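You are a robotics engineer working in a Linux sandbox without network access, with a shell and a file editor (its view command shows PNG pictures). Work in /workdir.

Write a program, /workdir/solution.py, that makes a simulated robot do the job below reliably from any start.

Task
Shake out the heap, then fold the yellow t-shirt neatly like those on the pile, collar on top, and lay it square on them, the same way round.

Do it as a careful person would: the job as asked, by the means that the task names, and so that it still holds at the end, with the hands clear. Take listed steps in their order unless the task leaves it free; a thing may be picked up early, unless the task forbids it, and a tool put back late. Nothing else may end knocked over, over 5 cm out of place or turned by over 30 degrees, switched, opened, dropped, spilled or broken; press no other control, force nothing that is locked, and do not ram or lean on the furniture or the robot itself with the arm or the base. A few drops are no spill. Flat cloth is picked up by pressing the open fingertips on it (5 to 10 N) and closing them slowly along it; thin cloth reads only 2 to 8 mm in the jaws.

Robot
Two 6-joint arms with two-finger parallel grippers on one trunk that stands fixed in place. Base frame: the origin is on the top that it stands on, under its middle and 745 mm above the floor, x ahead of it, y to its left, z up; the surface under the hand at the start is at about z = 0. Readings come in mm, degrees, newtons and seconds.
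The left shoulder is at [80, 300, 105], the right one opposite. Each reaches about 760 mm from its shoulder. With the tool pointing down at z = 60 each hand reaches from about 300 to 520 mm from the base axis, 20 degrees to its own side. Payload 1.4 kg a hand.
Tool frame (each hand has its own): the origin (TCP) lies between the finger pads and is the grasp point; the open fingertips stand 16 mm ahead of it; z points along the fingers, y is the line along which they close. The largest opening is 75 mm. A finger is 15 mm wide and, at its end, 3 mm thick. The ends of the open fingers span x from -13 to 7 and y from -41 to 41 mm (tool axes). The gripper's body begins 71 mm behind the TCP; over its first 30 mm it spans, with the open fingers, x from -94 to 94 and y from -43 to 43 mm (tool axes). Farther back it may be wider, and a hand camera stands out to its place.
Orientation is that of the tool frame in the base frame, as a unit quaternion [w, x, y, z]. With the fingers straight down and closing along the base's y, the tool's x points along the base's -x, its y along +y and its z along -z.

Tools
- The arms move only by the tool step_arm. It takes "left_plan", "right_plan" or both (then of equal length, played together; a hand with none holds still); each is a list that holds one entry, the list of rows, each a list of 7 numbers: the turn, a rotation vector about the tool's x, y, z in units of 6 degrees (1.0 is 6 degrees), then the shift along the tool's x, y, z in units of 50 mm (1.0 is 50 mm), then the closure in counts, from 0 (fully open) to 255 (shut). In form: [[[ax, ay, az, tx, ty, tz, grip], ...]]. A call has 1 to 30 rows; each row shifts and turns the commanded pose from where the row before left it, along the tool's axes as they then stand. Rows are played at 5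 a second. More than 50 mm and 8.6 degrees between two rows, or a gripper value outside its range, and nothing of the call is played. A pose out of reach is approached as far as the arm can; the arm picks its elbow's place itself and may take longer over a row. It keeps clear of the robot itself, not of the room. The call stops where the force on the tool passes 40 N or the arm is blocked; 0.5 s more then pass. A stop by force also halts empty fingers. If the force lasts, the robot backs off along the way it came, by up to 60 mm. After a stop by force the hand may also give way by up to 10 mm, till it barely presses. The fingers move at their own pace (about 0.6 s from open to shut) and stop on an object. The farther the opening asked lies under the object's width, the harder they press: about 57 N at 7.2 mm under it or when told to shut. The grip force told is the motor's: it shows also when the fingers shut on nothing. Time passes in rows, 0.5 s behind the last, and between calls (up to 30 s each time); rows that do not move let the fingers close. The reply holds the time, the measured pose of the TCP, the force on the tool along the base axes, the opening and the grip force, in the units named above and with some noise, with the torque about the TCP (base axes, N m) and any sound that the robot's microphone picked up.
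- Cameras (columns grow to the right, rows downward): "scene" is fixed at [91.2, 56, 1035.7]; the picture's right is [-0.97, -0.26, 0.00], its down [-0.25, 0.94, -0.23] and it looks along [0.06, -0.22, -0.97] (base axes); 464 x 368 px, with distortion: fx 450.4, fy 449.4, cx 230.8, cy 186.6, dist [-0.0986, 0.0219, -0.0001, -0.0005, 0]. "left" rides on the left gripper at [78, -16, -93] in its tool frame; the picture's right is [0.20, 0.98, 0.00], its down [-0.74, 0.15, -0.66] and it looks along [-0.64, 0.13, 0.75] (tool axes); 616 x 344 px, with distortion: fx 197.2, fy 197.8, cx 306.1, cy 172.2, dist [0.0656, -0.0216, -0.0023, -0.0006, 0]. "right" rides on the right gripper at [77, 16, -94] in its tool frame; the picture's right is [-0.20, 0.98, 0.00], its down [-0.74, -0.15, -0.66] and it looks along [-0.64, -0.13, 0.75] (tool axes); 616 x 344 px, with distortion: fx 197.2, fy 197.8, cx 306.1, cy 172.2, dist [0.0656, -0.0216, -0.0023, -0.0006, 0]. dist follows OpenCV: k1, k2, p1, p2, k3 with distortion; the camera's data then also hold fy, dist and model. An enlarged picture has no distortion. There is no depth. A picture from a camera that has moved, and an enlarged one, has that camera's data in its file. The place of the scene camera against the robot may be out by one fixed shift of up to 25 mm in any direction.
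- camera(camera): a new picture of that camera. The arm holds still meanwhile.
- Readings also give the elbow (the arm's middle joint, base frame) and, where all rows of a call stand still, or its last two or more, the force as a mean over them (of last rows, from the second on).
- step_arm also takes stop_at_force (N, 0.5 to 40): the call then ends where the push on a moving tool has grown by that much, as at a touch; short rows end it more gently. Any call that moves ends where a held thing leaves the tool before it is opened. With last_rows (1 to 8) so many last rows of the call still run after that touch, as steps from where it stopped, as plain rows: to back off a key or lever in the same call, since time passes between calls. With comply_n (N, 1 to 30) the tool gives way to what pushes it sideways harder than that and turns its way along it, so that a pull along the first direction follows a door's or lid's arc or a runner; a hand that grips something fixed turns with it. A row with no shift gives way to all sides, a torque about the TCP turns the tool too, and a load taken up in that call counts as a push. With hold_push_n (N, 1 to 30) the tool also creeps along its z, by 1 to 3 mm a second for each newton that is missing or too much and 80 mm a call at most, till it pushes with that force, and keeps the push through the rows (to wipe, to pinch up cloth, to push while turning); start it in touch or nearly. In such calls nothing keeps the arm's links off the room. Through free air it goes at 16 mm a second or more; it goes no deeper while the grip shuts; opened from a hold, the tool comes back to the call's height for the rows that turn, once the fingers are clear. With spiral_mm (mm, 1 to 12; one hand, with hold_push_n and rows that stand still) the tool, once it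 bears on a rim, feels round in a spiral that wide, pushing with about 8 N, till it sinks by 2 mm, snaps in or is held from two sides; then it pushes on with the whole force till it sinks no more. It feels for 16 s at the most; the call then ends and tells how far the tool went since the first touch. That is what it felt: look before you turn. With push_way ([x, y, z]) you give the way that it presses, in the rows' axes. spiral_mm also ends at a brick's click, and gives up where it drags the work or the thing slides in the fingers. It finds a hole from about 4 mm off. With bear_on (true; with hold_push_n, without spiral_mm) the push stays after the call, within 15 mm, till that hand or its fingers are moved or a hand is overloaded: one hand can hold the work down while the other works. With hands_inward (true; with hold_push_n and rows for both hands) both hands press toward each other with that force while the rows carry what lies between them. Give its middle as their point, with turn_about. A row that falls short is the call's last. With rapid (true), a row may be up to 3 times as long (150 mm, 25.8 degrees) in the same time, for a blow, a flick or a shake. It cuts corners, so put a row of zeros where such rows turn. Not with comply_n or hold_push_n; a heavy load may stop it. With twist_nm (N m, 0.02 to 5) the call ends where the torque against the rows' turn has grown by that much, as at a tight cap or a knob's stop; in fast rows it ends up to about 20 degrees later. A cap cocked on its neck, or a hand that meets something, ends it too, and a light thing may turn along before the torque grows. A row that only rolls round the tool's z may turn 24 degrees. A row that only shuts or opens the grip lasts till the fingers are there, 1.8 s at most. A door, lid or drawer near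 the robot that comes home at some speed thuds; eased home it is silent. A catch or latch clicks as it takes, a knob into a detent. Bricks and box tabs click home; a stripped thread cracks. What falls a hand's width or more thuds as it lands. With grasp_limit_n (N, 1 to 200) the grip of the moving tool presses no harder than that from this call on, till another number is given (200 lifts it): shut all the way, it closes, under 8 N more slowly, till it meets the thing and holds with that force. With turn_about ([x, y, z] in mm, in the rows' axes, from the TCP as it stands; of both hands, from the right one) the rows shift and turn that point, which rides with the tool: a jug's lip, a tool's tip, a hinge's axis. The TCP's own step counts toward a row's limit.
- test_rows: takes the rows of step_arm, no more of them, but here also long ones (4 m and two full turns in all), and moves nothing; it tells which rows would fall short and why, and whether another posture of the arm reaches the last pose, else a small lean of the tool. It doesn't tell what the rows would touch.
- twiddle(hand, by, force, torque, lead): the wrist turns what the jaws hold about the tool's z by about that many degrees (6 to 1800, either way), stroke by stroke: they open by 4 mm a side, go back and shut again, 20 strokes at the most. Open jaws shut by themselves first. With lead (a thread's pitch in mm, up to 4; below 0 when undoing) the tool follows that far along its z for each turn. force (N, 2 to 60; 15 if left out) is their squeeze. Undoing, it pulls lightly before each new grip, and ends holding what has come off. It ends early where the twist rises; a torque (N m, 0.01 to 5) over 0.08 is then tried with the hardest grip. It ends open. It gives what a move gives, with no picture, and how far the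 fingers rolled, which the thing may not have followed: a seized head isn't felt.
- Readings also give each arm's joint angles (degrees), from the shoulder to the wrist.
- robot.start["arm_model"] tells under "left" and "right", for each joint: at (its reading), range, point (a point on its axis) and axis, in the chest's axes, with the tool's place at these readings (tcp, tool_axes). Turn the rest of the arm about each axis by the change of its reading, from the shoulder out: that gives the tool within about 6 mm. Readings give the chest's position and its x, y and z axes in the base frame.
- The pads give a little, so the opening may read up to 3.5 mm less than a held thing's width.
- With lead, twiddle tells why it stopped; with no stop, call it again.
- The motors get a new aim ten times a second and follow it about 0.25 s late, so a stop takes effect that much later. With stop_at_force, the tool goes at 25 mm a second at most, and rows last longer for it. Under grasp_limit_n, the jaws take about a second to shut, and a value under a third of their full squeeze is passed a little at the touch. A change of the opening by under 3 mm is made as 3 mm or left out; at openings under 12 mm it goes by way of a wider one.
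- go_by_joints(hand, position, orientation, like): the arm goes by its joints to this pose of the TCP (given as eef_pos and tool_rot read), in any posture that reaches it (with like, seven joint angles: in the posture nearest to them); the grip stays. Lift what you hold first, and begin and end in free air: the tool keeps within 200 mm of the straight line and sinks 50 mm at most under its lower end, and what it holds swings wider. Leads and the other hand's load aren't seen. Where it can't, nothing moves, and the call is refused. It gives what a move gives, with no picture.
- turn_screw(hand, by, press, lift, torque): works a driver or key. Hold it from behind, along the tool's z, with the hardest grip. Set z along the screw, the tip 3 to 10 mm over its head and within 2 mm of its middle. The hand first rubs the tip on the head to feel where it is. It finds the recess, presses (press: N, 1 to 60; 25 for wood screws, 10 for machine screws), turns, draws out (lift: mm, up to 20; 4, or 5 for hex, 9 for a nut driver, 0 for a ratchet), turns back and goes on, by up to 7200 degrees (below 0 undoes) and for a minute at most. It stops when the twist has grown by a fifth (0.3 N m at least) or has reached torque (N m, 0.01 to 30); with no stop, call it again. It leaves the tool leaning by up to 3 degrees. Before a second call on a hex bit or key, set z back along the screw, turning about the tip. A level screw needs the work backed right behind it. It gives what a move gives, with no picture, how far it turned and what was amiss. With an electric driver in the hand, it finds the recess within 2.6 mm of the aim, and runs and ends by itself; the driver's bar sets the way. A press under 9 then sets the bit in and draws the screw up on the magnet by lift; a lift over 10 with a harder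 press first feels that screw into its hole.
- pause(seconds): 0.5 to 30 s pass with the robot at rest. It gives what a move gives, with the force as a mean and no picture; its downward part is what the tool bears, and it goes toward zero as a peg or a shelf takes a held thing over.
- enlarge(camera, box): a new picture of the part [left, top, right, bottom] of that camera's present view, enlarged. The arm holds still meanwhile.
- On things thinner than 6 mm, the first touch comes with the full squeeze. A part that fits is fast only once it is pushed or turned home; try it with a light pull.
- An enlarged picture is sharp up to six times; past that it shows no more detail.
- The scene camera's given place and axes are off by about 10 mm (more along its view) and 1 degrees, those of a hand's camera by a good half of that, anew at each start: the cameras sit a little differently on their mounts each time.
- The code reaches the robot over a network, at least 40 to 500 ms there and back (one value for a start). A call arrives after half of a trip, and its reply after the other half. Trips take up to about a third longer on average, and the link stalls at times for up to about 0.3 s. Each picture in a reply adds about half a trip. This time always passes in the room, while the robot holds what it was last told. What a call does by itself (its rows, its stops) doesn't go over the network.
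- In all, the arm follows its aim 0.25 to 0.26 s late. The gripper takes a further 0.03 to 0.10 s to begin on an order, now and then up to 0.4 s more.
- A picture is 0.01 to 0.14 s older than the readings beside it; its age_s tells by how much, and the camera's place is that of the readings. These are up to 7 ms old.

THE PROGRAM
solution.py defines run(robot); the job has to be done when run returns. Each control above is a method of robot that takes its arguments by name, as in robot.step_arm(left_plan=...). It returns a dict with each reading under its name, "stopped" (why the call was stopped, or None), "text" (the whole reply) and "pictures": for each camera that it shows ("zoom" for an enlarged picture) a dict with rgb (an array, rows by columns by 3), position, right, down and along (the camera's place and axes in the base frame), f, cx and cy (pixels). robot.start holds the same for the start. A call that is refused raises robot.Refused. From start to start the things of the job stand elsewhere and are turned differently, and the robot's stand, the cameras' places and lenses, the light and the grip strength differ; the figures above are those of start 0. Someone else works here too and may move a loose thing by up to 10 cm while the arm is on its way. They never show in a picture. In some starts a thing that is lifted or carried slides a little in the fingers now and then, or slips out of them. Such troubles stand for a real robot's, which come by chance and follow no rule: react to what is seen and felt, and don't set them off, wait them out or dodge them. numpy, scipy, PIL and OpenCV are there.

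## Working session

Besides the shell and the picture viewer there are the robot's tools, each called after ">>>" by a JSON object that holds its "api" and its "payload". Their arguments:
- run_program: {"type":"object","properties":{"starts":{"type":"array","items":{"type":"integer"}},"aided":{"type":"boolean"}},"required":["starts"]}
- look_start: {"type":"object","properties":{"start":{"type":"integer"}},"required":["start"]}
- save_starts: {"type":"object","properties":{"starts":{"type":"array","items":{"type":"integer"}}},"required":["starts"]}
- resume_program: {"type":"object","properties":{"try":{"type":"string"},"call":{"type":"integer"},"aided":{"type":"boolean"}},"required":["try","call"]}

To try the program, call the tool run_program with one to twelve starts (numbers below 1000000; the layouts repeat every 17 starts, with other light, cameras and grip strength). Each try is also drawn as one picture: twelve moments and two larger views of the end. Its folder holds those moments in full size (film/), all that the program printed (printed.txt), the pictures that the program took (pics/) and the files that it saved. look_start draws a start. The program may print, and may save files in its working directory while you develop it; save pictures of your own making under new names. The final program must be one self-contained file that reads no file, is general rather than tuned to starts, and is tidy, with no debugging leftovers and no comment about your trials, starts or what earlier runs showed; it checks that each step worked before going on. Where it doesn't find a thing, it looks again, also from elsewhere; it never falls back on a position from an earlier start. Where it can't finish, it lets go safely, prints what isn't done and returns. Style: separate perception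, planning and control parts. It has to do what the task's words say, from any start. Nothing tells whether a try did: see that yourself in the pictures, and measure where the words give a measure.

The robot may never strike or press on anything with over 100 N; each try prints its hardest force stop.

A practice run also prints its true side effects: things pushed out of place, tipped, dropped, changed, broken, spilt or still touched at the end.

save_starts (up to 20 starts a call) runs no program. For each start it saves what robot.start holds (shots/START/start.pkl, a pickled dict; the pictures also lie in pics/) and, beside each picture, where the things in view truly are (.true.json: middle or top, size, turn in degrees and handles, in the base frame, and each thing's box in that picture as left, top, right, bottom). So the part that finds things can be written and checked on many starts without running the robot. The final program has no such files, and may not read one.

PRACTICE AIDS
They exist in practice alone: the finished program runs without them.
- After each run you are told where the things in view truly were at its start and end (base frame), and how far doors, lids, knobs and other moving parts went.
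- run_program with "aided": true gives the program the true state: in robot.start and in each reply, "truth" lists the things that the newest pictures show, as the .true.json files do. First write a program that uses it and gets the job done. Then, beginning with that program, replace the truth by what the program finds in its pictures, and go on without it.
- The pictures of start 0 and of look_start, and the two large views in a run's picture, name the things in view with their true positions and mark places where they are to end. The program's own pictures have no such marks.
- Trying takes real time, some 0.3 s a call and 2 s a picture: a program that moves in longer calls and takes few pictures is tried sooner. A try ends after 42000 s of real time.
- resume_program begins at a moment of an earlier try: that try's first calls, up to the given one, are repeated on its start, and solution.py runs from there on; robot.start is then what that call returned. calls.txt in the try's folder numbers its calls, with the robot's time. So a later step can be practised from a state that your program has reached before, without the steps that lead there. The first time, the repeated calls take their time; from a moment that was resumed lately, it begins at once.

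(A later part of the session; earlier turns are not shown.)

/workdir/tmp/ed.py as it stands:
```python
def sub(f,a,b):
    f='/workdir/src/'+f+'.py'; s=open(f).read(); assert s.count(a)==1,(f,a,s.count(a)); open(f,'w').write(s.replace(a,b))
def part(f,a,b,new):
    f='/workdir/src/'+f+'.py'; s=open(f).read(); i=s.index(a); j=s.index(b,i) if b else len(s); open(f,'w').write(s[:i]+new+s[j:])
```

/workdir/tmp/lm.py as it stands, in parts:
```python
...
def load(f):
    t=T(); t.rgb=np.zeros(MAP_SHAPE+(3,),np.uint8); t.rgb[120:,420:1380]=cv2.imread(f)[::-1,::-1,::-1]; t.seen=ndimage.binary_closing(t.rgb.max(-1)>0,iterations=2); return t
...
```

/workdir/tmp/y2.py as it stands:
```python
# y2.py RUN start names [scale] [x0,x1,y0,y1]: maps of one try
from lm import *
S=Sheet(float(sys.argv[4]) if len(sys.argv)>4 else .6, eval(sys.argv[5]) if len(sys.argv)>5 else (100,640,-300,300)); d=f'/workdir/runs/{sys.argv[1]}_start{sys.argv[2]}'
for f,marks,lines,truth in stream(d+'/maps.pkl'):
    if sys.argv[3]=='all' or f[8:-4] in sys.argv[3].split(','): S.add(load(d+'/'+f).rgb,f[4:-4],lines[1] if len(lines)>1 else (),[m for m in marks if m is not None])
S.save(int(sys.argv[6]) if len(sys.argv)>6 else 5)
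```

View /workdir/tmp/a.png

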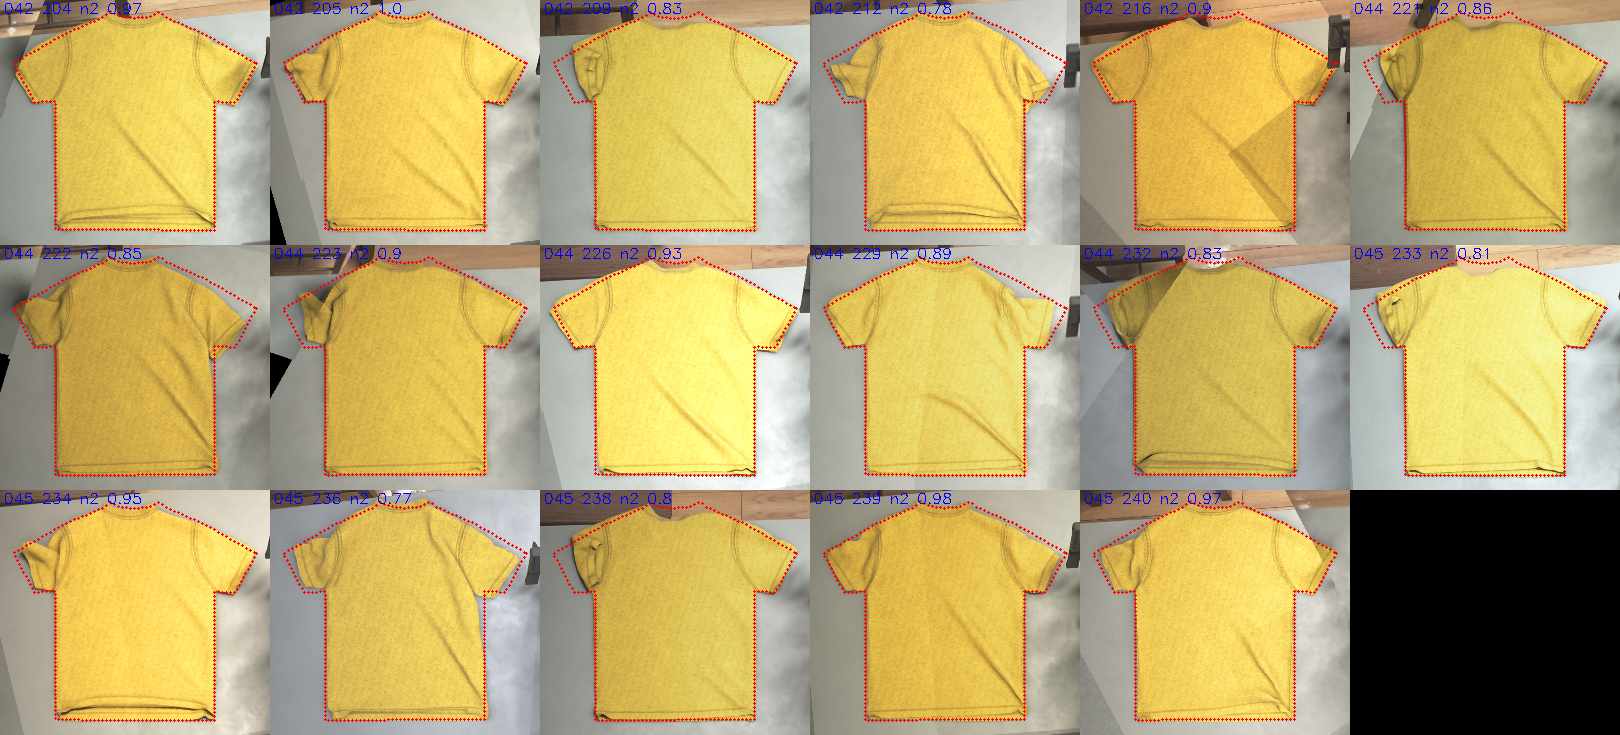

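```bash
cd /workdir/tmp; python z1.py 044 | cut -c1-160; for s in 238 240; do echo == $s; grep -E "located|Missed|pinched|take" ../runs/045_start$s/log.txt | awk '/located side/{n++} n>=2' | cut -c1-190; done
```

```text
044 221 R packet   -1.1 pile  185.7 handsturn   -0.1 span 128>151 | aim-pile  -6.9 | fit-pile  -6.1 edge  -6.9 neck v  -16 flower v    9 mid v  -11 u  318 cants
044 222 R packet    1.1 pile  189.0 handsturn    0.9 span 128>151 | aim-pile  -7.1 | fit-pile -14.8 edge  -3.5 neck v  -38 flower v   -6 mid v  -11 u  319 cants
044 223 R packet   -6.6 pile  176.5 handsturn   -3.9 span 120>143 | aim-pile  -7.0 | fit-pile  -3.6 edge  -3.0 neck v  -16 flower v   11 mid v   -1 u  306 cants
044 226 R packet   -0.7 pile  182.8 handsturn   -3.5 span 128>151 | aim-pile  -7.0 | fit-pile -15.8 edge  -7.7 neck v  -18 flower v   -4 mid v  -12 u  318 cants
044 229 R packet    0.4 pile  191.5 handsturn    4.1 span 128>151 | aim-pile  -7.0 | fit-pile  -1.5 edge  -0.8 neck v    9 flower v   10 mid v    7 u  312 cants
044 232 R packet   -4.3 pile  181.3 handsturn   -1.5 span 128>151 | aim-pile  -7.0 | fit-pile  -8.6 edge  -3.0 neck v  -22 flower v    2 mid v   -9 u  320 cants
044 224 L packet  -90.9 pile   11.9 handsturn  -73.3 span 120>143 | aim-pile   3.9 | fit-pile  -4.3 edge  -3.7 neck v   -4 flower v   -7 mid v    6 u  316 cants
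044 225 L packet  -90.2 pile   14.7 handsturn  -71.1 span 128>151 | aim-pile   4.0 | fit-pile  -3.9 edge  -3.1 neck v   18 flower v    2 mid v    9 u  318 cants
044 227 L packet  -91.6 pile   19.4 handsturn  -65.0 span 120>143 | aim-pile   4.0 | fit-pile  -0.2 edge  -4.9 neck v   -7 flower v    6 mid v    5 u  319 cants
044 228 L packet  -91.4 pile   15.5 handsturn  -69.1 span 128>151 | aim-pile   4.0 | fit-pile   0.7 edge  -0.1 neck v    0 flower v   14 mid v    8 u  318 cants
044 230 L packet  -93.7 pile    8.2 handsturn  -74.0 span 128>151 | aim-pile   4.0 | fit-pile  -3.5 edge  -2.7 neck v   10 flower v    3 mid v    8 u  311 cants
044 231 L packet  -89.5 pile   13.2 handsturn  -73.2 span 128>151 | aim-pile   4.0 | fit-pile  -3.9 edge  -6.4 neck v  -26 flower v    2 mid v   -4 u  319 cants
== 238
# located side [143.5  -7.2] -0.5 0.86 65965.0
# take {'left': array([ 179.9,   47. ,   15.8, -108.5,   -0.1,  -37.9]), 'right': array([190.5, -70.8,  16.1, 107.5,   1.8,  34.1])} {'left': array([529.3,  48.3,  31.8, -72.5,  14.4, -45.8]
# pinched left Scoop 45 lag -4.9 gap 2.3 [ 3.6 -4.8  5.9]
# pinched right Scoop 45 lag -4.1 gap 3.5 [3.5 2.5 4.6]
# pinched left Scoop 45 lag -1.1 gap 1.7 [ 6.1 -5.4  6. ]
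# Missed the fingers did not catch the cloth
# located half [130.3  -9.5] 0.2 0.75 64171.0
# take {'left': array([186.5,  44.3,  15.8, -98.8,   6.3, -37.4]), 'right': array([196.2, -63. ,  15.4,  99.2,   5.5,  41.4])} {'left': array([495.8,  42.9,  33.2, -80.8,   5.7, -35.5]), 'ri
# pinched left Scoop 45 lag -0.1 gap 2.3 [-0.  -1.   5.1]
# pinched right Scoop 45 lag 0.6 gap 3.8 [-1.1  3.1  6. ]
# pinched left Scoop 45 lag -0.4 gap 2.6 [ 5.6 -5.   7.4]
# located half [131.5 -32.1] 4.2 0.92 37451.0
# take {'left': array([372.9,  60.9,  15.3, -94.8,  11.1, -41.1]), 'right': array([382. , -81.3,  16.3, 103.2,  11.4,  15. ])} {'right': array([ 449.2, -304.6,   84.9,   63.8,   10.6,   21.5
# pinched right Scoop 48 lag -9.8 gap 6.4 [9.5 2.5 1.6]
# pinched left Scoop 48 lag -4.3 gap 5.8 [ 3.9 -5.9  6.4]
== 240
# located side [138.    2.7] -4.5 1.0 68535.0
# take {'left': array([ 172.6,   59.9,   15.4, -112.5,   -4.2,  -41.5]), 'right': array([170. , -65.2,  16.6, 103.5,   7. ,  22.2])} {'left': array([531.9,  33.6,  32.3, -67.5,  16.8, -40.7]
# pinched left Scoop 45 lag 8.5 gap 2.9 [-11.4  -5.5   6.2]
# pinched right Scoop 45 lag -3.2 gap 4.0 [2.3 4.2 2. ]
# located half [160.4   7.9] -5.8 0.96 35199.0
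# take {'left': array([ 416.8,   57.8,   15.7, -104.8,    4.8,  -38.5]), 'right': array([401.2, -83. ,  16.3,  93.2,  13.8,  12.8])} {'right': array([ 442.4, -337.5,   84.5,   62.6,   14.7, 
# pinched right Scoop 48 lag -4.8 gap 6.7 [4.8 0.3 1.5]
# pinched left Scoop 48 lag 3.9 gap 3.2 [ -7.3 -12.6   1.8]
# pinched left Scoop 48 lag 14.8 gap 1.6 [-11.2  -5.8   0.9]
# Missed the fingers did not catch the cloth
# located half [169.3 -17.7] -1.0 0.76 33698.0
# take {'left': array([ 422. ,   54.1,   15.7, -100. ,    8.1,  -38. ]), 'right': array([418.4, -87.5,  16.3,  98. ,  12.7,  13.9])} {'right': array([ 441.7, -337.5,   84.5,   62.6,   14.7, 
# pinched right Scoop 48 lag -6.3 gap 6.8 [ 6.1  2.3 -0.1]
# pinched left Scoop 48 lag 3.8 gap 2.5 [-5.3 -8.2  1.7]
# pinched left Scoop 48 lag 45.2 gap 0.0 [-40.7  -2.   -0.8]
# Missed the fingers did not catch the cloth
# located half [185.8  -6.4] -2.5 0.71 32370.0
# take {'left': array([ 441.9,   59.6,   15.7, -101.5,    7.1,  -38.2]), 'right': array([434.7, -81.8,  16.3,  96.5,  13. ,  13.6])} {'right': array([ 441.3, -336.5,   84.7,   62.6,   12.9, 
# pinched right Scoop 48 lag -7.5 gap 7.0 [7.2 2.7 0.7]
# pinched left Scoop 48 lag -1.5 gap 3.1 [ 1.4 -0.6  9.3]
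# pinched left Scoop 48 lag -5.2 gap 4.0 [ 9.2 -8.2  4.4]
```

```bash
cd /workdir/tmp; python y2.py 045 240 side,half,p4,p5,top,pile 0.6
```

```text
(no output)
```

View /workdir/tmp/a.png

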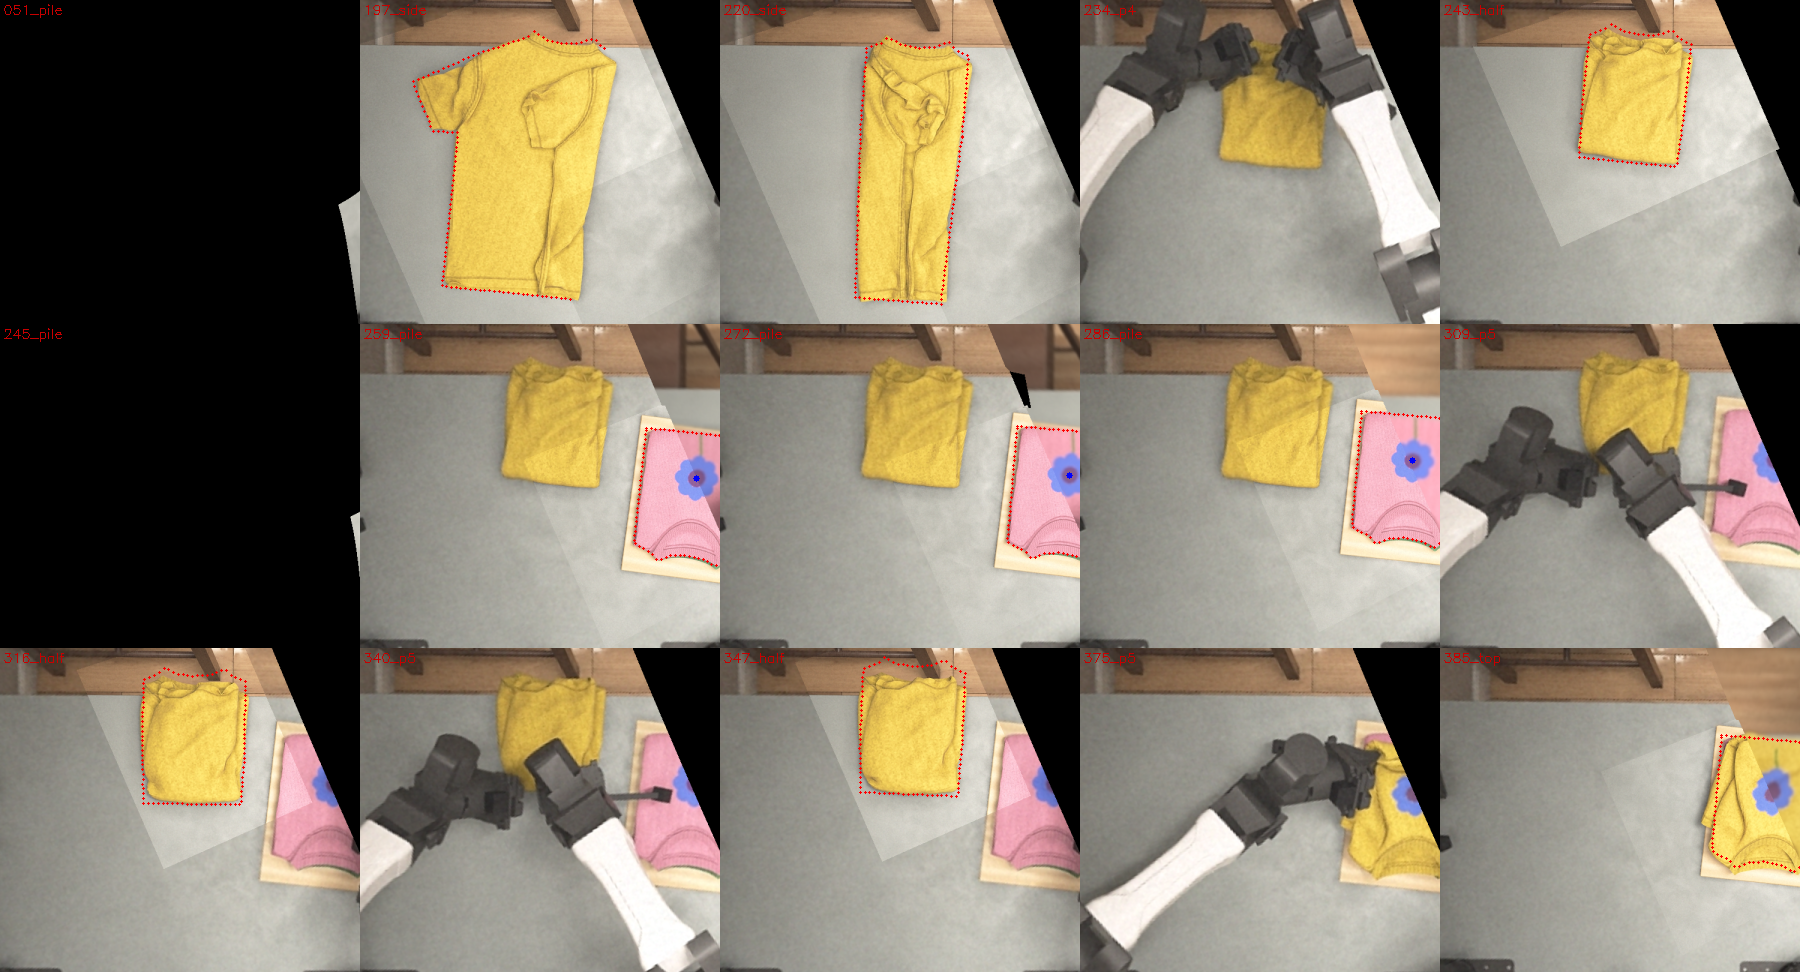

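```bash
cd /workdir/tmp; python z1.py 040,042,044,045 | sed 's/packet.*span/span/; s/| aim-pile[^|]*//' | cut -c1-190; cat u3.py | head -50
```

```text
040 187 R span 120>133 | fit-pile  -7.8 edge -16.7 neck v  -28 flower v   19 mid v    7 u  327 cants  [('r', '6.7'), ('l', '7.3')]
040 189 R span 120>133 | fit-pile   3.1 edge   1.2 neck v   -9 flower v   14 mid v   -3 u  318 cants  [('r', '7.0'), ('l', '3.1'), ('l', '6.6')]
040 192 R span 128>141 | fit-pile   9.1 edge   4.2 neck v    8 flower v   -7 mid v   -6 u  319 cants  [('r', '7.8'), ('l', '8.3')]
040 199 R span 120>133 | fit-pile  -5.5 edge  -6.8 neck v  -34 flower v   -2 mid v    1 u  307 cants  [('r', '7.5'), ('l', '6.5')]
042 204 R span 128>151 | fit-pile  13.8 edge   8.6 neck v   32 flower v   23 mid v   16 u  323 cants  [('r', '7.8'), ('l', '5.7')]
042 205 R span 128>151 | fit-pile   5.8 edge   3.2 neck v   12 flower v    4 mid v    2 u  324 cants  [('r', '8.4'), ('l', '4.3'), ('l', '7.6')]
042 209 R span 128>151 | fit-pile   5.2 edge   4.2 neck v   31 flower v   14 mid v    9 u  317 cants  [('r', '7.7'), ('l', '8.2')]
042 212 R span 128>151 | fit-pile   7.6 edge   8.3 neck v   23 flower v   12 mid v   13 u  321 cants  [('r', '7.8'), ('l', '6.4')]
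044 221 R span 128>151 | fit-pile  -6.1 edge  -6.9 neck v  -16 flower v    9 mid v  -11 u  318 cants  [('r', '7.3'), ('l', '6.2')]
044 222 R span 128>151 | fit-pile -14.8 edge  -3.5 neck v  -38 flower v   -6 mid v  -11 u  319 cants  [('r', '7.0'), ('l', '5.1')]
044 223 R span 120>143 | fit-pile  -3.6 edge  -3.0 neck v  -16 flower v   11 mid v   -1 u  306 cants  [('r', '7.8'), ('l', '3.4'), ('l', '5.0')]
044 226 R span 128>151 | fit-pile -15.8 edge  -7.7 neck v  -18 flower v   -4 mid v  -12 u  318 cants  [('r', '7.1'), ('l', '7.1')]
044 229 R span 128>151 | fit-pile  -1.5 edge  -0.8 neck v    9 flower v   10 mid v    7 u  312 cants  [('r', '8.0'), ('l', '6.4')]
044 232 R span 128>151 | fit-pile  -8.6 edge  -3.0 neck v  -22 flower v    2 mid v   -9 u  320 cants  [('r', '7.1'), ('l', '5.2')]
045 233 R span 128>151 | fit-pile  -1.9 edge  -3.4 neck v  -12 flower v    4 mid v  -10 u  330 cants  [('r', '7.3'), ('l', '4.2'), ('l', '4.5')]
045 234 R span 128>151 | fit-pile  -5.7 edge  -1.6 neck v   -1 flower v    0 mid v    5 u  324 cants  [('r', '6.9'), ('l', '7.6')]
045 236 R span 128>151 | fit-pile  -5.6 edge  -5.7 neck v  -24 flower v    7 mid v  -10 u  312 cants  [('r', '7.5'), ('l', '2.6'), ('l', '4.8')]
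045 238 R span 128>151 | fit-pile  -4.2 edge  -5.0 neck v  -11 flower v    6 mid v   -8 u  326 cants  [('r', '6.4'), ('l', '5.8')]
045 239 R span 128>151 | fit-pile  -3.5 edge   0.4 neck v   -7 flower v    5 mid v    1 u  324 cants  [('r', '7.5'), ('l', '6.0')]
045 240 R span 128>151 | fit-pile  -0.5 edge  -0.2 neck v   -1 flower v    2 mid v   -6 u  323 cants  [('r', '7.0'), ('l', '3.1'), ('l', '4.0')]
040 190 L span 120>133 | fit-pile  -4.6 edge  -5.5 neck v   -7 flower v  -13 mid v   -1 u  323 cants  [('l', '7.0'), ('r', '5.8')]
040 191 L span 120>133 | fit-pile  -5.0 edge  -5.0 neck v   23 flower v    6 mid v   -3 u  322 cants  [('l', '6.3'), ('r', '5.9')]
040 193 L span 120>133 | fit-pile  -2.6 edge  -3.3 neck v  -16 flower v    6 mid v   -2 u  329 cants  [('l', '7.1'), ('r', '6.1')]
040 194 L span 120>133 | fit-pile   3.8 edge  -2.6 neck v   -9 flower v    8 mid v    5 u  319 cants  [('l', '6.9'), ('r', '8.4')]
040 196 L span 120>133 | fit-pile  -0.1 edge  -8.2 neck v    5 flower v   10 mid v    4 u  319 cants  [('l', '7.0'), ('r', '6.5')]
040 197 L span 120>133 | fit-pile  -8.5 edge  -9.0 neck v  -10 flower v   -5 mid v   -3 u  323 cants  [('l', '7.1'), ('r', '6.5')]
040 203 L span 120>133 | fit-pile  -0.3 edge  -1.8 neck v   -1 flower v    9 mid v    2 u  323 cants  [('l', '6.6'), ('r', '7.5')]
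042 207 L span 128>151 | fit-pile  -8.4 edge  -7.8 neck v   -6 flower v   -1 mid v   -5 u  310 cants  [('l', '6.4'), ('r', '8.1')]
042 208 L span 128>151 | fit-pile  -7.5 edge -10.6 neck v   -1 flower v    6 mid v    6 u  318 cants  [('l', '6.4'), ('r', '6.4')]
042 210 L span 128>151 | fit-pile  -9.7 edge -10.5 neck v  -19 flower v   10 mid v   -0 u  332 cants  [('l', '3.9'), ('r', '6.8'), ('l', '6.1')]
042 211 L span 128>151 | fit-pile  -2.8 edge   3.5 neck v  -20 flower v   -6 mid v   11 u  318 cants  [('l', '5.7'), ('r', '6.5')]
042 213 L span 128>151 | fit-pile   0.8 edge -11.3 neck v  -42 flower v  -19 mid v  -13 u  329 cants  [('l', '3.1'), ('r', '7.0'), ('l', '3.9')]
042 218 L span 128>151 | fit-pile  -6.5 edge  -8.7 neck v  -30 flower v   -7 mid v   -4 u  315 cants  [('l', '3.3'), ('r', '6.7'), ('l', '4.4')]
044 224 L span 120>143 | fit-pile  -4.3 edge  -3.7 neck v   -4 flower v   -7 mid v    6 u  316 cants  [('l', '6.6'), ('r', '7.3')]
044 225 L span 128>151 | fit-pile  -3.9 edge  -3.1 neck v   18 flower v    2 mid v    9 u  318 cants  [('l', '7.2'), ('r', '6.8')]
044 227 L span 120>143 | fit-pile  -0.2 edge  -4.9 neck v   -7 flower v    6 mid v    5 u  319 cants  [('l', '6.1'), ('r', '6.8')]
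044 228 L span 128>151 | fit-pile   0.7 edge  -0.1 neck v    0 flower v   14 mid v    8 u  318 cants  [('l', '7.8'), ('r', '6.8')]
044 230 L span 128>151 | fit-pile  -3.5 edge  -2.7 neck v   10 flower v    3 mid v    8 u  311 cants  [('l', '6.0'), ('r', '6.6')]
044 231 L span 128>151 | fit-pile  -3.9 edge  -6.4 neck v  -26 flower v    2 mid v   -4 u  319 cants  [('l', '5.6'), ('r', '7.7')]
045 235 L span 128>151 | fit-pile  -3.9 edge  -3.0 neck v  -31 flower v  -18 mid v   -2 u  328 cants  [('l', '4.1'), ('r', '7.8'), ('l', '5.1')]
045 237 L span 128>151 | fit-pile  -2.2 edge  -1.9 neck v  -18 flower v   -9 mid v   -1 u  323 cants  [('l', '5.7'), ('r', '6.7')]
045 241 L span 128>151 | fit-pile  -2.2 edge  -3.8 neck v   -3 flower v   -1 mid v   -9 u  314 cants  [('l', '6.4'), ('r', '5.6')]
045 242 L span 128>151 | fit-pile  -2.0 edge  -0.6 neck v    9 flower v   -7 mid v   -3 u  333 cants  [('l', '3.8'), ('r', '6.6'), ('l', '4.5')]
045 244 L span 128>151 | fit-pile  -8.1 edge  -4.3 neck v  -54 flower v  -21 mid v  -11 u  320 cants  [('l', '4.2'), ('r', '6.9'), ('l', '4.2')]
045 245 L span 128>151 | fit-pile  -3.5 edge  -1.4 neck v  -23 flower v   -9 mid v   -7 u  332 cants  [('l', '6.6'), ('r', '6.8')]
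import pickle,numpy as np
O=pickle.load(open('u2.pkl','rb'))
for key in sorted({(o['kind'],o['route'],o['h']) for o in O}):
    X=sorted([o for o in O if (o['kind'],o['route'],o['h'])==key and o['j']==0],key=lambda o:o['inner'])
    print(key,'tilt %.0f'%np.median([o['tilt'] for o in X]),' '.join('%.0f/%.0f:%.1f%s'%(o['inner'],o['length'],o['gap'],'e'*o['eases']) for o in X)); print()
```

```bash
cd /workdir/tmp; cat u2.py
```

```text
# scoop statistics over runs
from u1 import *
out=[]
for run in sys.argv[1].split(','):
  for d in sorted(glob.glob(f'/workdir/runs/{run}_start*')):
    s=int(d.split('start')[-1])
    try: R,at=tools(d); M=stream(d+'/maps.pkl'); TT=takes(d)
    except Exception as e: continue
    for T in TT:
        if not T[1]: continue
        kind='h2' if any(x in T[1][0][2] for x in('SlantScoop',' Scoop 45')) else 't1' if ' Scoop 48' in T[1][0][2] or ' Scoop 47' in T[1][0][2] else None
        if not kind: continue
        ms=[m for m in M if int(m[0][4:7])<=T[0] and m[0][8:-4] in('side','tuck','half')]
        if not ms: continue
        c=Cloth([load(d+'/'+ms[-1][0])])
        for h in SIDE:
            n0=T[0]
            for j,(n1,_,l) in enumerate([p for p in T[1] if p[1]==h]):
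                ns=[n for n in range(n0+1,n1+1) if R[n][1]=='step_arm' and h+'_plan' in R[n][2]]; n0=n1
                S=[at(n,h) for n in ns]; G=max(x[2] for x in S); k=[i for i,x in enumerate(S) if x[2]>G-2][-1]
                p,a,g,F=S[k]; low=min((-10,5),key=lambda x:x*a[2,0]); q=[p+16*a[:,2]+sg*g/2*a[:,1]+low*a[:,0] for sg in(1,-1)]
                q.sort(key=lambda x:lookup(c.inside,x[:2])); line=np.linspace(q[0][:2],q[1][:2],50); ins=lookup(c.inside,line)
                out.append(dict(run=run,s=s,route='LR'[side_of(s)<0],kind=kind,h=h[0],j=j,inner=ins[-1],length=(ins>0).mean()*g,tilt=np.degrees(np.arcsin(a[2,0])),dz=q[1][2]-q[0][2],F0=F[2],Fm=S[min(k+1,len(S)-1)][3][2],Fe=S[-1][3][2],eases=len(S)-k-3,gap=float(l.split('gap')[1].split()[0]),lag=float(l.split('lag')[1].split()[0])))
pickle.dump(out,open('u2.pkl','wb'))
```

```bash
cd /workdir/tmp; sed -i "s/eases=len(S)-k-3,/eases=len(S)-k-3,tipin=float(lookup(c.inside,(p+16*a[:,2]-0*a[:,1])[:2])),/" u2.py; python u2.py 040,042,044,045; python - <<'EOF'
import pickle,numpy as np
O=pickle.load(open('u2.pkl','rb'))
for key in sorted({(o['kind'],o['route'],o['h']) for o in O}):
    X=sorted([o for o in O if (o['kind'],o['route'],o['h'])==key and o['j']==0],key=lambda o:o['inner'])
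    print(key,'tilt %.0f'%np.median([o['tilt'] for o in X]),' '.join('%.0f/%.0f:%.1f%s'%(o['inner'],o['length'],o['gap'],'e'*o['eases']) for o in X)); print()
for o in sorted([o for o in O if o['kind']=='t1' and o['h']=='l'],key=lambda o:(o['route'],o['j'],o['gap'])):
    print(o['run'],o['s'],o['route'],o['j'],'inner %3.0f len %3.0f tilt %3.0f dz %4.1f F %4.1f %4.1f %4.1f eases %d lag %5.1f gap %.1f'%(o['inner'],o['length'],o['tilt'],o['dz'],o['F0'],o['Fm'],o['Fe'],o['eases'],o['lag'],o['gap']))
EOF
```

```text
('h2', 'L', 'l') tilt -8 19/24:3.6 20/25:4.4 23/34:3.1 23/26:3.2 24/29:3.3 24/30:3.6 26/33:3.4 27/28:3.6 27/27:3.7 27/28:3.4 27/30:3.3 27/28:3.1 27/28:3.4 27/29:3.9 28/28:3.3 28/29:6.1 29/33:3.4 29/30:4.1 29/32:3.3 29/33:4.3 29/31:4.5e 30/32:3.6 30/33:3.1 30/33:3.8 31/34:3.5

('h2', 'L', 'r') tilt -40 20/24:2.3 23/32:2.9 23/46:4.0 24/44:4.4 26/35:3.1 28/35:2.3 29/39:4.4 29/36:3.7 30/36:2.7 30/37:3.6 31/40:3.3 33/38:2.4 33/38:3.6 33/46:3.9 34/35:3.7 34/42:4.0 34/39:4.5 35/41:4.6 35/42:7.9 35/38:4.3 36/38:4.6 37/42:4.5 38/40:4.2e 40/40:3.6 40/40:4.1

('h2', 'R', 'l') tilt -36 6/30:3.1ee 10/20:2.9 11/22:2.3ee 12/25:2.3ee 13/28:3.0e 14/35:3.4 15/34:3.8e 15/33:3.6ee 15/31:2.9 15/36:4.2 16/28:1.4eee 16/37:3.2e 17/35:2.9e 17/33:3.1 17/36:4.3 17/36:3.2 18/38:4.4e 18/35:2.9 18/36:3.1ee 19/38:4.0 20/38:3.8 22/32:4.2 32/31:4.6

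('h2', 'R', 'r') tilt -32 13/37:3.8e 14/38:3.7eee 14/36:3.6e 14/39:3.2eee 14/25:4.3 15/37:3.2ee 15/36:2.9ee 15/34:3.5ee 15/35:2.8eee 16/39:3.8e 16/36:3.1ee 16/37:3.1ee 16/33:2.3e 17/39:4.0ee 18/36:3.1eee 18/41:4.1 18/33:3.8e 18/36:3.8 20/27:3.8 20/38:2.7eee 21/44:4.0e 21/22:4.5 28/45:4.2

('t1', 'L', 'l') tilt -40 10/37:3.1eeee 10/34:3.8eee 11/34:6.4ee 12/37:3.9eee 12/37:4.1e 13/32:4.2eee 14/40:6.4 14/34:6.0ee 14/36:5.6ee 14/36:5.7 14/36:6.4 15/36:3.3ee 15/36:7.2 16/41:5.7ee 16/40:7.8 18/40:6.6 20/39:6.6 22/34:6.1 24/41:6.6 27/43:7.0 29/42:7.1 29/37:7.1 29/39:7.0 30/36:6.3 30/40:6.9

('t1', 'L', 'r') tilt 4 10/35:5.8 11/33:7.0 11/39:7.7 13/34:6.5 13/36:6.8 13/40:6.7 13/35:7.8 14/34:6.4 14/29:5.6 15/37:6.9 15/37:8.4 15/31:6.8 15/40:6.6 15/42:6.7 16/35:6.5 16/39:6.5ee 16/36:7.5 16/39:6.8 17/42:6.8 19/34:6.1 21/42:7.3 21/44:6.8 24/42:8.1 28/41:6.6 32/48:5.9

('t1', 'R', 'l') tilt -37 3/12:2.6eee 6/19:2.5ee 6/34:4.1ee 6/28:4.2ee 9/14:3.1ee 9/49:7.4e 11/40:7.6 12/29:3.1eee 16/29:4.3ee 16/35:5.2 16/40:5.8e 17/33:8.2 17/37:5.1e 17/32:7.1 17/20:3.4e 18/33:6.2 18/33:6.4 19/34:5.7 22/33:6.4 23/32:3.2e 25/32:8.3 25/29:6.0 30/38:6.5 36/37:7.3

('t1', 'R', 'r') tilt -12 5/19:6.5 9/10:2.0ee 9/43:7.0e 9/32:7.5e 11/36:6.9 13/45:7.8e 13/39:6.8e 14/41:7.3 14/41:7.0ee 16/35:7.8 16/47:8.4 16/45:7.7 17/40:6.7 17/39:7.0 17/48:7.8 18/36:7.5 18/42:7.1 19/35:6.4 19/46:8.0 20/44:7.3 20/44:7.1 21/46:7.8 22/34:6.7 23/38:7.5

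042 213 L 0 inner  10 len  37 tilt -36 dz  6.6 F  9.6 19.7  0.7 eases 4 lag  -5.0 gap 3.1
042 218 L 0 inner  15 len  36 tilt -44 dz  6.6 F  8.0 19.4  3.5 eases 2 lag  -4.3 gap 3.3
045 242 L 0 inner  10 len  34 tilt -32 dz  6.7 F 12.1 21.1 16.4 eases 3 lag  25.8 gap 3.8
042 210 L 0 inner  12 len  37 tilt -28 dz  6.9 F  9.6 16.8  2.5 eases 3 lag  -6.7 gap 3.9
045 235 L 0 inner  12 len  37 tilt -44 dz  6.3 F  8.0 20.6  5.4 eases 1 lag  -3.7 gap 4.1
045 244 L 0 inner  13 len  32 tilt -44 dz  6.6 F  8.3 21.5  1.3 eases 3 lag  -2.5 gap 4.2
044 231 L 0 inner  14 len  36 tilt -40 dz  6.8 F 12.0 21.5  3.6 eases 2 lag  -7.2 gap 5.6
042 211 L 0 inner  16 len  41 tilt -40 dz  6.8 F  8.7 13.1  6.8 eases 2 lag  -5.7 gap 5.7
045 237 L 0 inner  14 len  36 tilt -44 dz  6.9 F  8.5  5.5  5.9 eases 0 lag  -3.8 gap 5.7
044 230 L 0 inner  14 len  34 tilt -32 dz  7.2 F  8.4 16.8  3.6 eases 2 lag  -3.9 gap 6.0
044 227 L 0 inner  22 len  34 tilt -44 dz  7.0 F  8.4  4.9  6.5 eases 0 lag  -5.9 gap 6.1
040 191 L 0 inner  30 len  36 tilt -44 dz  7.3 F  8.1  5.1  7.3 eases 0 lag  -4.6 gap 6.3
042 207 L 0 inner  11 len  34 tilt -28 dz  6.9 F  9.5 18.5  2.9 eases 2 lag  -5.4 gap 6.4
042 208 L 0 inner  14 len  40 tilt -36 dz  7.1 F  9.4 11.5  7.4 eases 0 lag  -5.9 gap 6.4
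045 241 L 0 inner  14 len  36 tilt -36 dz  6.8 F  9.3 11.3  6.9 eases 0 lag  -3.3 gap 6.4
040 203 L 0 inner  24 len  41 tilt -32 dz  7.2 F  9.9 10.7  9.0 eases 0 lag  -7.8 gap 6.6
044 224 L 0 inner  20 len  39 tilt -40 dz  7.1 F  8.0  6.9  8.1 eases 0 lag  -5.8 gap 6.6
045 245 L 0 inner  18 len  40 tilt -40 dz  7.0 F  9.1 10.3  8.1 eases 0 lag  -6.0 gap 6.6
040 194 L 0 inner  30 len  40 tilt -45 dz  7.1 F 10.9  5.9  8.7 eases 0 lag  -7.8 gap 6.9
040 190 L 0 inner  27 len  43 tilt -41 dz  6.9 F  9.4  8.1  9.7 eases 0 lag  -6.3 gap 7.0
040 196 L 0 inner  29 len  39 tilt -45 dz  7.3 F 10.9  8.4  5.9 eases 0 lag  -7.9 gap 7.0
040 193 L 0 inner  29 len  42 tilt -45 dz  7.6 F 10.2 12.0  9.9 eases 0 lag  -8.1 gap 7.1
040 197 L 0 inner  29 len  37 tilt -45 dz  7.2 F 11.2  5.1  7.7 eases 0 lag  -8.4 gap 7.1
044 225 L 0 inner  15 len  36 tilt -44 dz  7.0 F 10.8  9.3  6.8 eases 0 lag  -5.5 gap 7.2
044 228 L 0 inner  16 len  40 tilt -32 dz  7.4 F  9.5 16.4  8.7 eases 0 lag  -5.0 gap 7.8
042 213 L 1 inner  14 len  49 tilt -36 dz 10.2 F 12.5 28.1  3.0 eases 3 lag  -8.1 gap 3.9
045 244 L 1 inner  18 len  44 tilt -44 dz  9.9 F 11.3 25.1  3.9 eases 2 lag  -5.2 gap 4.2
042 218 L 1 inner  20 len  47 tilt -45 dz 10.2 F  9.8 24.5  3.0 eases 2 lag  -4.5 gap 4.4
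045 242 L 1 inner  16 len  45 tilt -33 dz  5.5 F 10.3 21.9  7.5 eases 1 lag  -4.8 gap 4.5
045 235 L 1 inner  17 len  49 tilt -44 dz 10.0 F 10.9 24.1  2.0 eases 2 lag  -4.5 gap 5.1
042 210 L 1 inner  19 len  48 tilt -28 dz 11.0 F 12.8 24.2  3.4 eases 3 lag  -7.8 gap 6.1
045 240 R 0 inner   6 len  19 tilt -38 dz  3.4 F 15.4 26.7  4.3 eases 2 lag   3.8 gap 2.5
045 236 R 0 inner   3 len  12 tilt -37 dz  6.3 F 11.0 18.5  0.4 eases 3 lag  -5.9 gap 2.6
040 189 R 0 inner  12 len  29 tilt -36 dz  6.9 F 10.3 17.5  0.9 eases 3 lag  -3.2 gap 3.1
045 240 R 0 inner   9 len  14 tilt -37 dz  3.7 F 11.1 23.8  0.6 eases 2 lag  -1.5 gap 3.1
045 240 R 0 inner  23 len  32 tilt -39 dz  5.7 F 13.9 23.3 12.0 eases 1 lag   3.9 gap 3.2
044 223 R 0 inner  17 len  20 tilt  39 dz  4.6 F 15.8 27.6 27.5 eases 1 lag  16.2 gap 3.4
042 216 R 0 inner   6 len  34 tilt -36 dz  6.5 F 10.0 23.5  1.0 eases 2 lag  -2.7 gap 4.1
045 233 R 0 inner   6 len  28 tilt -36 dz  7.0 F  8.0 17.1  2.6 eases 2 lag  -4.9 gap 4.2
042 205 R 0 inner  16 len  29 tilt -40 dz  6.6 F  9.2 20.2  2.4 eases 2 lag  -2.9 gap 4.3
044 222 R 0 inner  17 len  37 tilt -41 dz  6.5 F 12.5 21.4  4.7 eases 1 lag  -6.2 gap 5.1
044 232 R 0 inner  16 len  35 tilt -36 dz  7.0 F  8.7 13.2  6.4 eases 0 lag  -5.9 gap 5.2
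042 204 R 0 inner  19 len  34 tilt -39 dz  5.2 F 12.5 14.6 14.0 eases 0 lag   0.9 gap 5.7
045 238 R 0 inner  16 len  40 tilt -40 dz  6.9 F  4.8  7.8  4.9 eases 1 lag  -4.3 gap 5.8
045 239 R 0 inner  25 len  29 tilt -39 dz  4.8 F 12.8 16.1 14.0 eases 0 lag   5.1 gap 6.0
044 221 R 0 inner  18 len  33 tilt -36 dz  6.5 F  9.0  4.0  6.6 eases 0 lag  -5.1 gap 6.2
042 212 R 0 inner  22 len  33 tilt -36 dz  7.0 F  9.3  9.0  7.1 eases 0 lag  -7.1 gap 6.4
044 229 R 0 inner  18 len  33 tilt -37 dz  7.0 F 10.3 11.9  8.0 eases 0 lag  -6.3 gap 6.4
040 199 R 0 inner  30 len  38 tilt  37 dz  7.3 F  7.8 14.8  6.5 eases 0 lag   1.7 gap 6.5
044 226 R 0 inner  17 len  32 tilt -37 dz  6.7 F  9.5 15.7  5.3 eases 0 lag  -4.7 gap 7.1
040 187 R 0 inner  36 len  37 tilt -37 dz  6.3 F  9.4  8.6  7.6 eases 0 lag  -1.4 gap 7.3
042 216 R 0 inner   9 len  49 tilt -40 dz  6.3 F 11.8 23.8  5.5 eases 1 lag  -4.5 gap 7.4
045 234 R 0 inner  11 len  40 tilt -36 dz  6.7 F  8.9 12.0  7.0 eases 0 lag  -6.9 gap 7.6
042 209 R 0 inner  17 len  33 tilt -41 dz  6.5 F  8.8 15.7  7.1 eases 0 lag  -6.7 gap 8.2
040 192 R 0 inner  25 len  32 tilt -37 dz  8.4 F  5.8  6.0  7.9 eases 0 lag  -9.7 gap 8.3
045 240 R 1 inner  11 len  31 tilt -37 dz  6.2 F 11.8 23.5 23.7 eases 3 lag  45.2 gap 0.0
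045 240 R 1 inner  19 len  36 tilt -38 dz  6.3 F 14.0 26.9  8.1 eases 3 lag  14.8 gap 1.6
045 240 R 1 inner  15 len  36 tilt -37 dz 10.4 F 14.9 26.3  1.9 eases 3 lag  -5.2 gap 4.0
045 233 R 1 inner   9 len  48 tilt -36 dz 10.3 F 12.8 26.6  3.4 eases 2 lag  -6.2 gap 4.5
045 236 R 1 inner  12 len  49 tilt -36 dz 10.5 F 10.2 21.3  0.0 eases 3 lag  -4.0 gap 4.8
044 223 R 1 inner  23 len  33 tilt  38 dz  4.6 F 15.5 20.4 22.6 eases 0 lag  16.7 gap 5.0
040 189 R 1 inner  17 len  41 tilt -36 dz 11.3 F 10.4 21.9  1.7 eases 3 lag  -4.3 gap 6.6
042 205 R 1 inner  19 len  39 tilt -41 dz 10.2 F 15.7 26.2  1.1 eases 3 lag  -1.1 gap 7.6
042 216 R 1 inner  10 len  45 tilt -37 dz 10.7 F  9.9 25.3  1.9 eases 2 lag  -4.1 gap 8.5
```

```bash
cd /workdir/tmp; cat e50.py | head -40; python p7.py 040
```

```text
from ed import *
# T1 grips
sub('i_plans',"21.0, 15.0, 25.0, 45.0, 13.0, 35.0","21.0, 15.0, 25.0, 45.0, 23.0, 35.0")
part('i_plans',"HOLDS = (","# Row by row",'''HOLDS = ((128, 9, 9), (128, 9, 18), (135, 9, 9), (120, 9, 9), (120, 9, 18), (135, 9, 18), (128, 9, 27), (128, 18, 18), (135, 18, 18),
         (135, 27, 27), (150, 45, 45))
''')
sub('i_plans',"+ (-4 if crosswise(frame) else 4))","+ (2 if crosswise(frame) else -2))")
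# narrower hem
sub('i_plans',"hem = cloth.edge(frame.place([0, side * HEM_FOLD]), -up, 3.0)","hem = cloth.edge(frame.place([0, side * (HEM_FOLD - 7)]), -up, 3.0)")
sub('i_plans',"(((-3, 0), (-1, 15)) if crosswise(frame) else ((5, 0), (8, -13)))","(((-7, 0), (-4, 15)) if crosswise(frame) else ((0, 0), (6, -13)))")
# hem lay
sub('i_plans',"BY_HEM = Lay(400, 190,","BY_HEM = Lay(400, 175,")
part('j_job',"    def hang_by_hem(self):","    def hang_by_flank",'''    def hang_by_hem(self):
        """A shirt that is to be folded where it lands is drawn as near as can be, so that its collar stays on the table."""
        lay = BY_HEM._replace(x=BY_HEM.x + 15 * self.turns_over())
        self.handler.shake_out([hem_grips(self.cloth, self.frame, slack) for slack in ((9, -27), (54, -63))], self.cloth, lay)
        return self.locate(pattern(), Frame([lay.x - 20, 0], lay.slant * self.cell.open_side))

''')
part('j_job',"    def spread_out(self):","        flips = V",'''    def spread_out(self):
        """Shakes the shirt out by its tips until its hem shows, and then by the hem until all of it lies flat."""
        askew = False
''')
sub('j_job',"(self.cloth.flower is not None) == face_up:","(self.cloth.flower is not None) == self.turns_over():")
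sub('j_job',"    def hang_by_tips(self",'''    def turns_over(self):
        """Whether the shirt has to be spread face up: the hands cannot turn it right round later, to face like the pile."""
        return abs(self.pile.heading) < 90

    def hang_by_tips(self''')
# release
sub('i_plans',"def corrected(path",'''def releasing(cell, now, ways, gently):
    """How far each hand opens, the paths on which they do, and the paths of the stroke and the rise, if there is room for them."""
    choices = itertools.product((38 if gently else 48, 34, 20, 8), repeat=len(ways))
    for choice in sorted(choices, key=lambda choice: -sum(choice) - min(choice)):
        openings = dict(zip(ways, choice))
        keys = {hand: leaving(now[hand], way, openings[hand], 10.0 * gently) for hand, way in ways.items()}
        opened = {hand: np.linspace(now[hand], poses[0], 4) for hand, poses in keys.items()}
        paths = cell.worst_strain(now, opened) < 1.3 and cell.rows(
            {**now, **{hand: poses[0] for hand, poses in keys.items()}}, {hand: poses[1:] for hand, poses in keys.items()}, (), 22.0, 20.0)
        if paths:
040 187 R fold  18 collar  17 right   8 left  14 size [264. 212.]
040 189 R fold   8 collar  -1 right  17 left  -2 size [236. 204.]
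040 192 R fold  10 collar   7 right  12 left  14 size [246. 215.]
040 199 R fold  21 collar  -7 right   5 left   3 size [243. 197.]
040 190 L fold   4 collar  -5 right   7 left  10 size [227. 205.]
040 191 L fold  -2 collar -10 right  16 left  13 size [217. 218.]
040 193 L fold  -6 collar   5 right   7 left   3 size [229. 199.]
040 194 L fold  -4 collar  -9 right  11 left  15 size [216. 215.]
040 196 L fold  -0 collar -19 right  10 left  12 size [210. 211.]
040 197 L fold   0 collar  -9 right  20 left  15 size [220. 224.]
040 203 L fold  -0 collar  -1 right  10 left  14 size [228. 213.]
```

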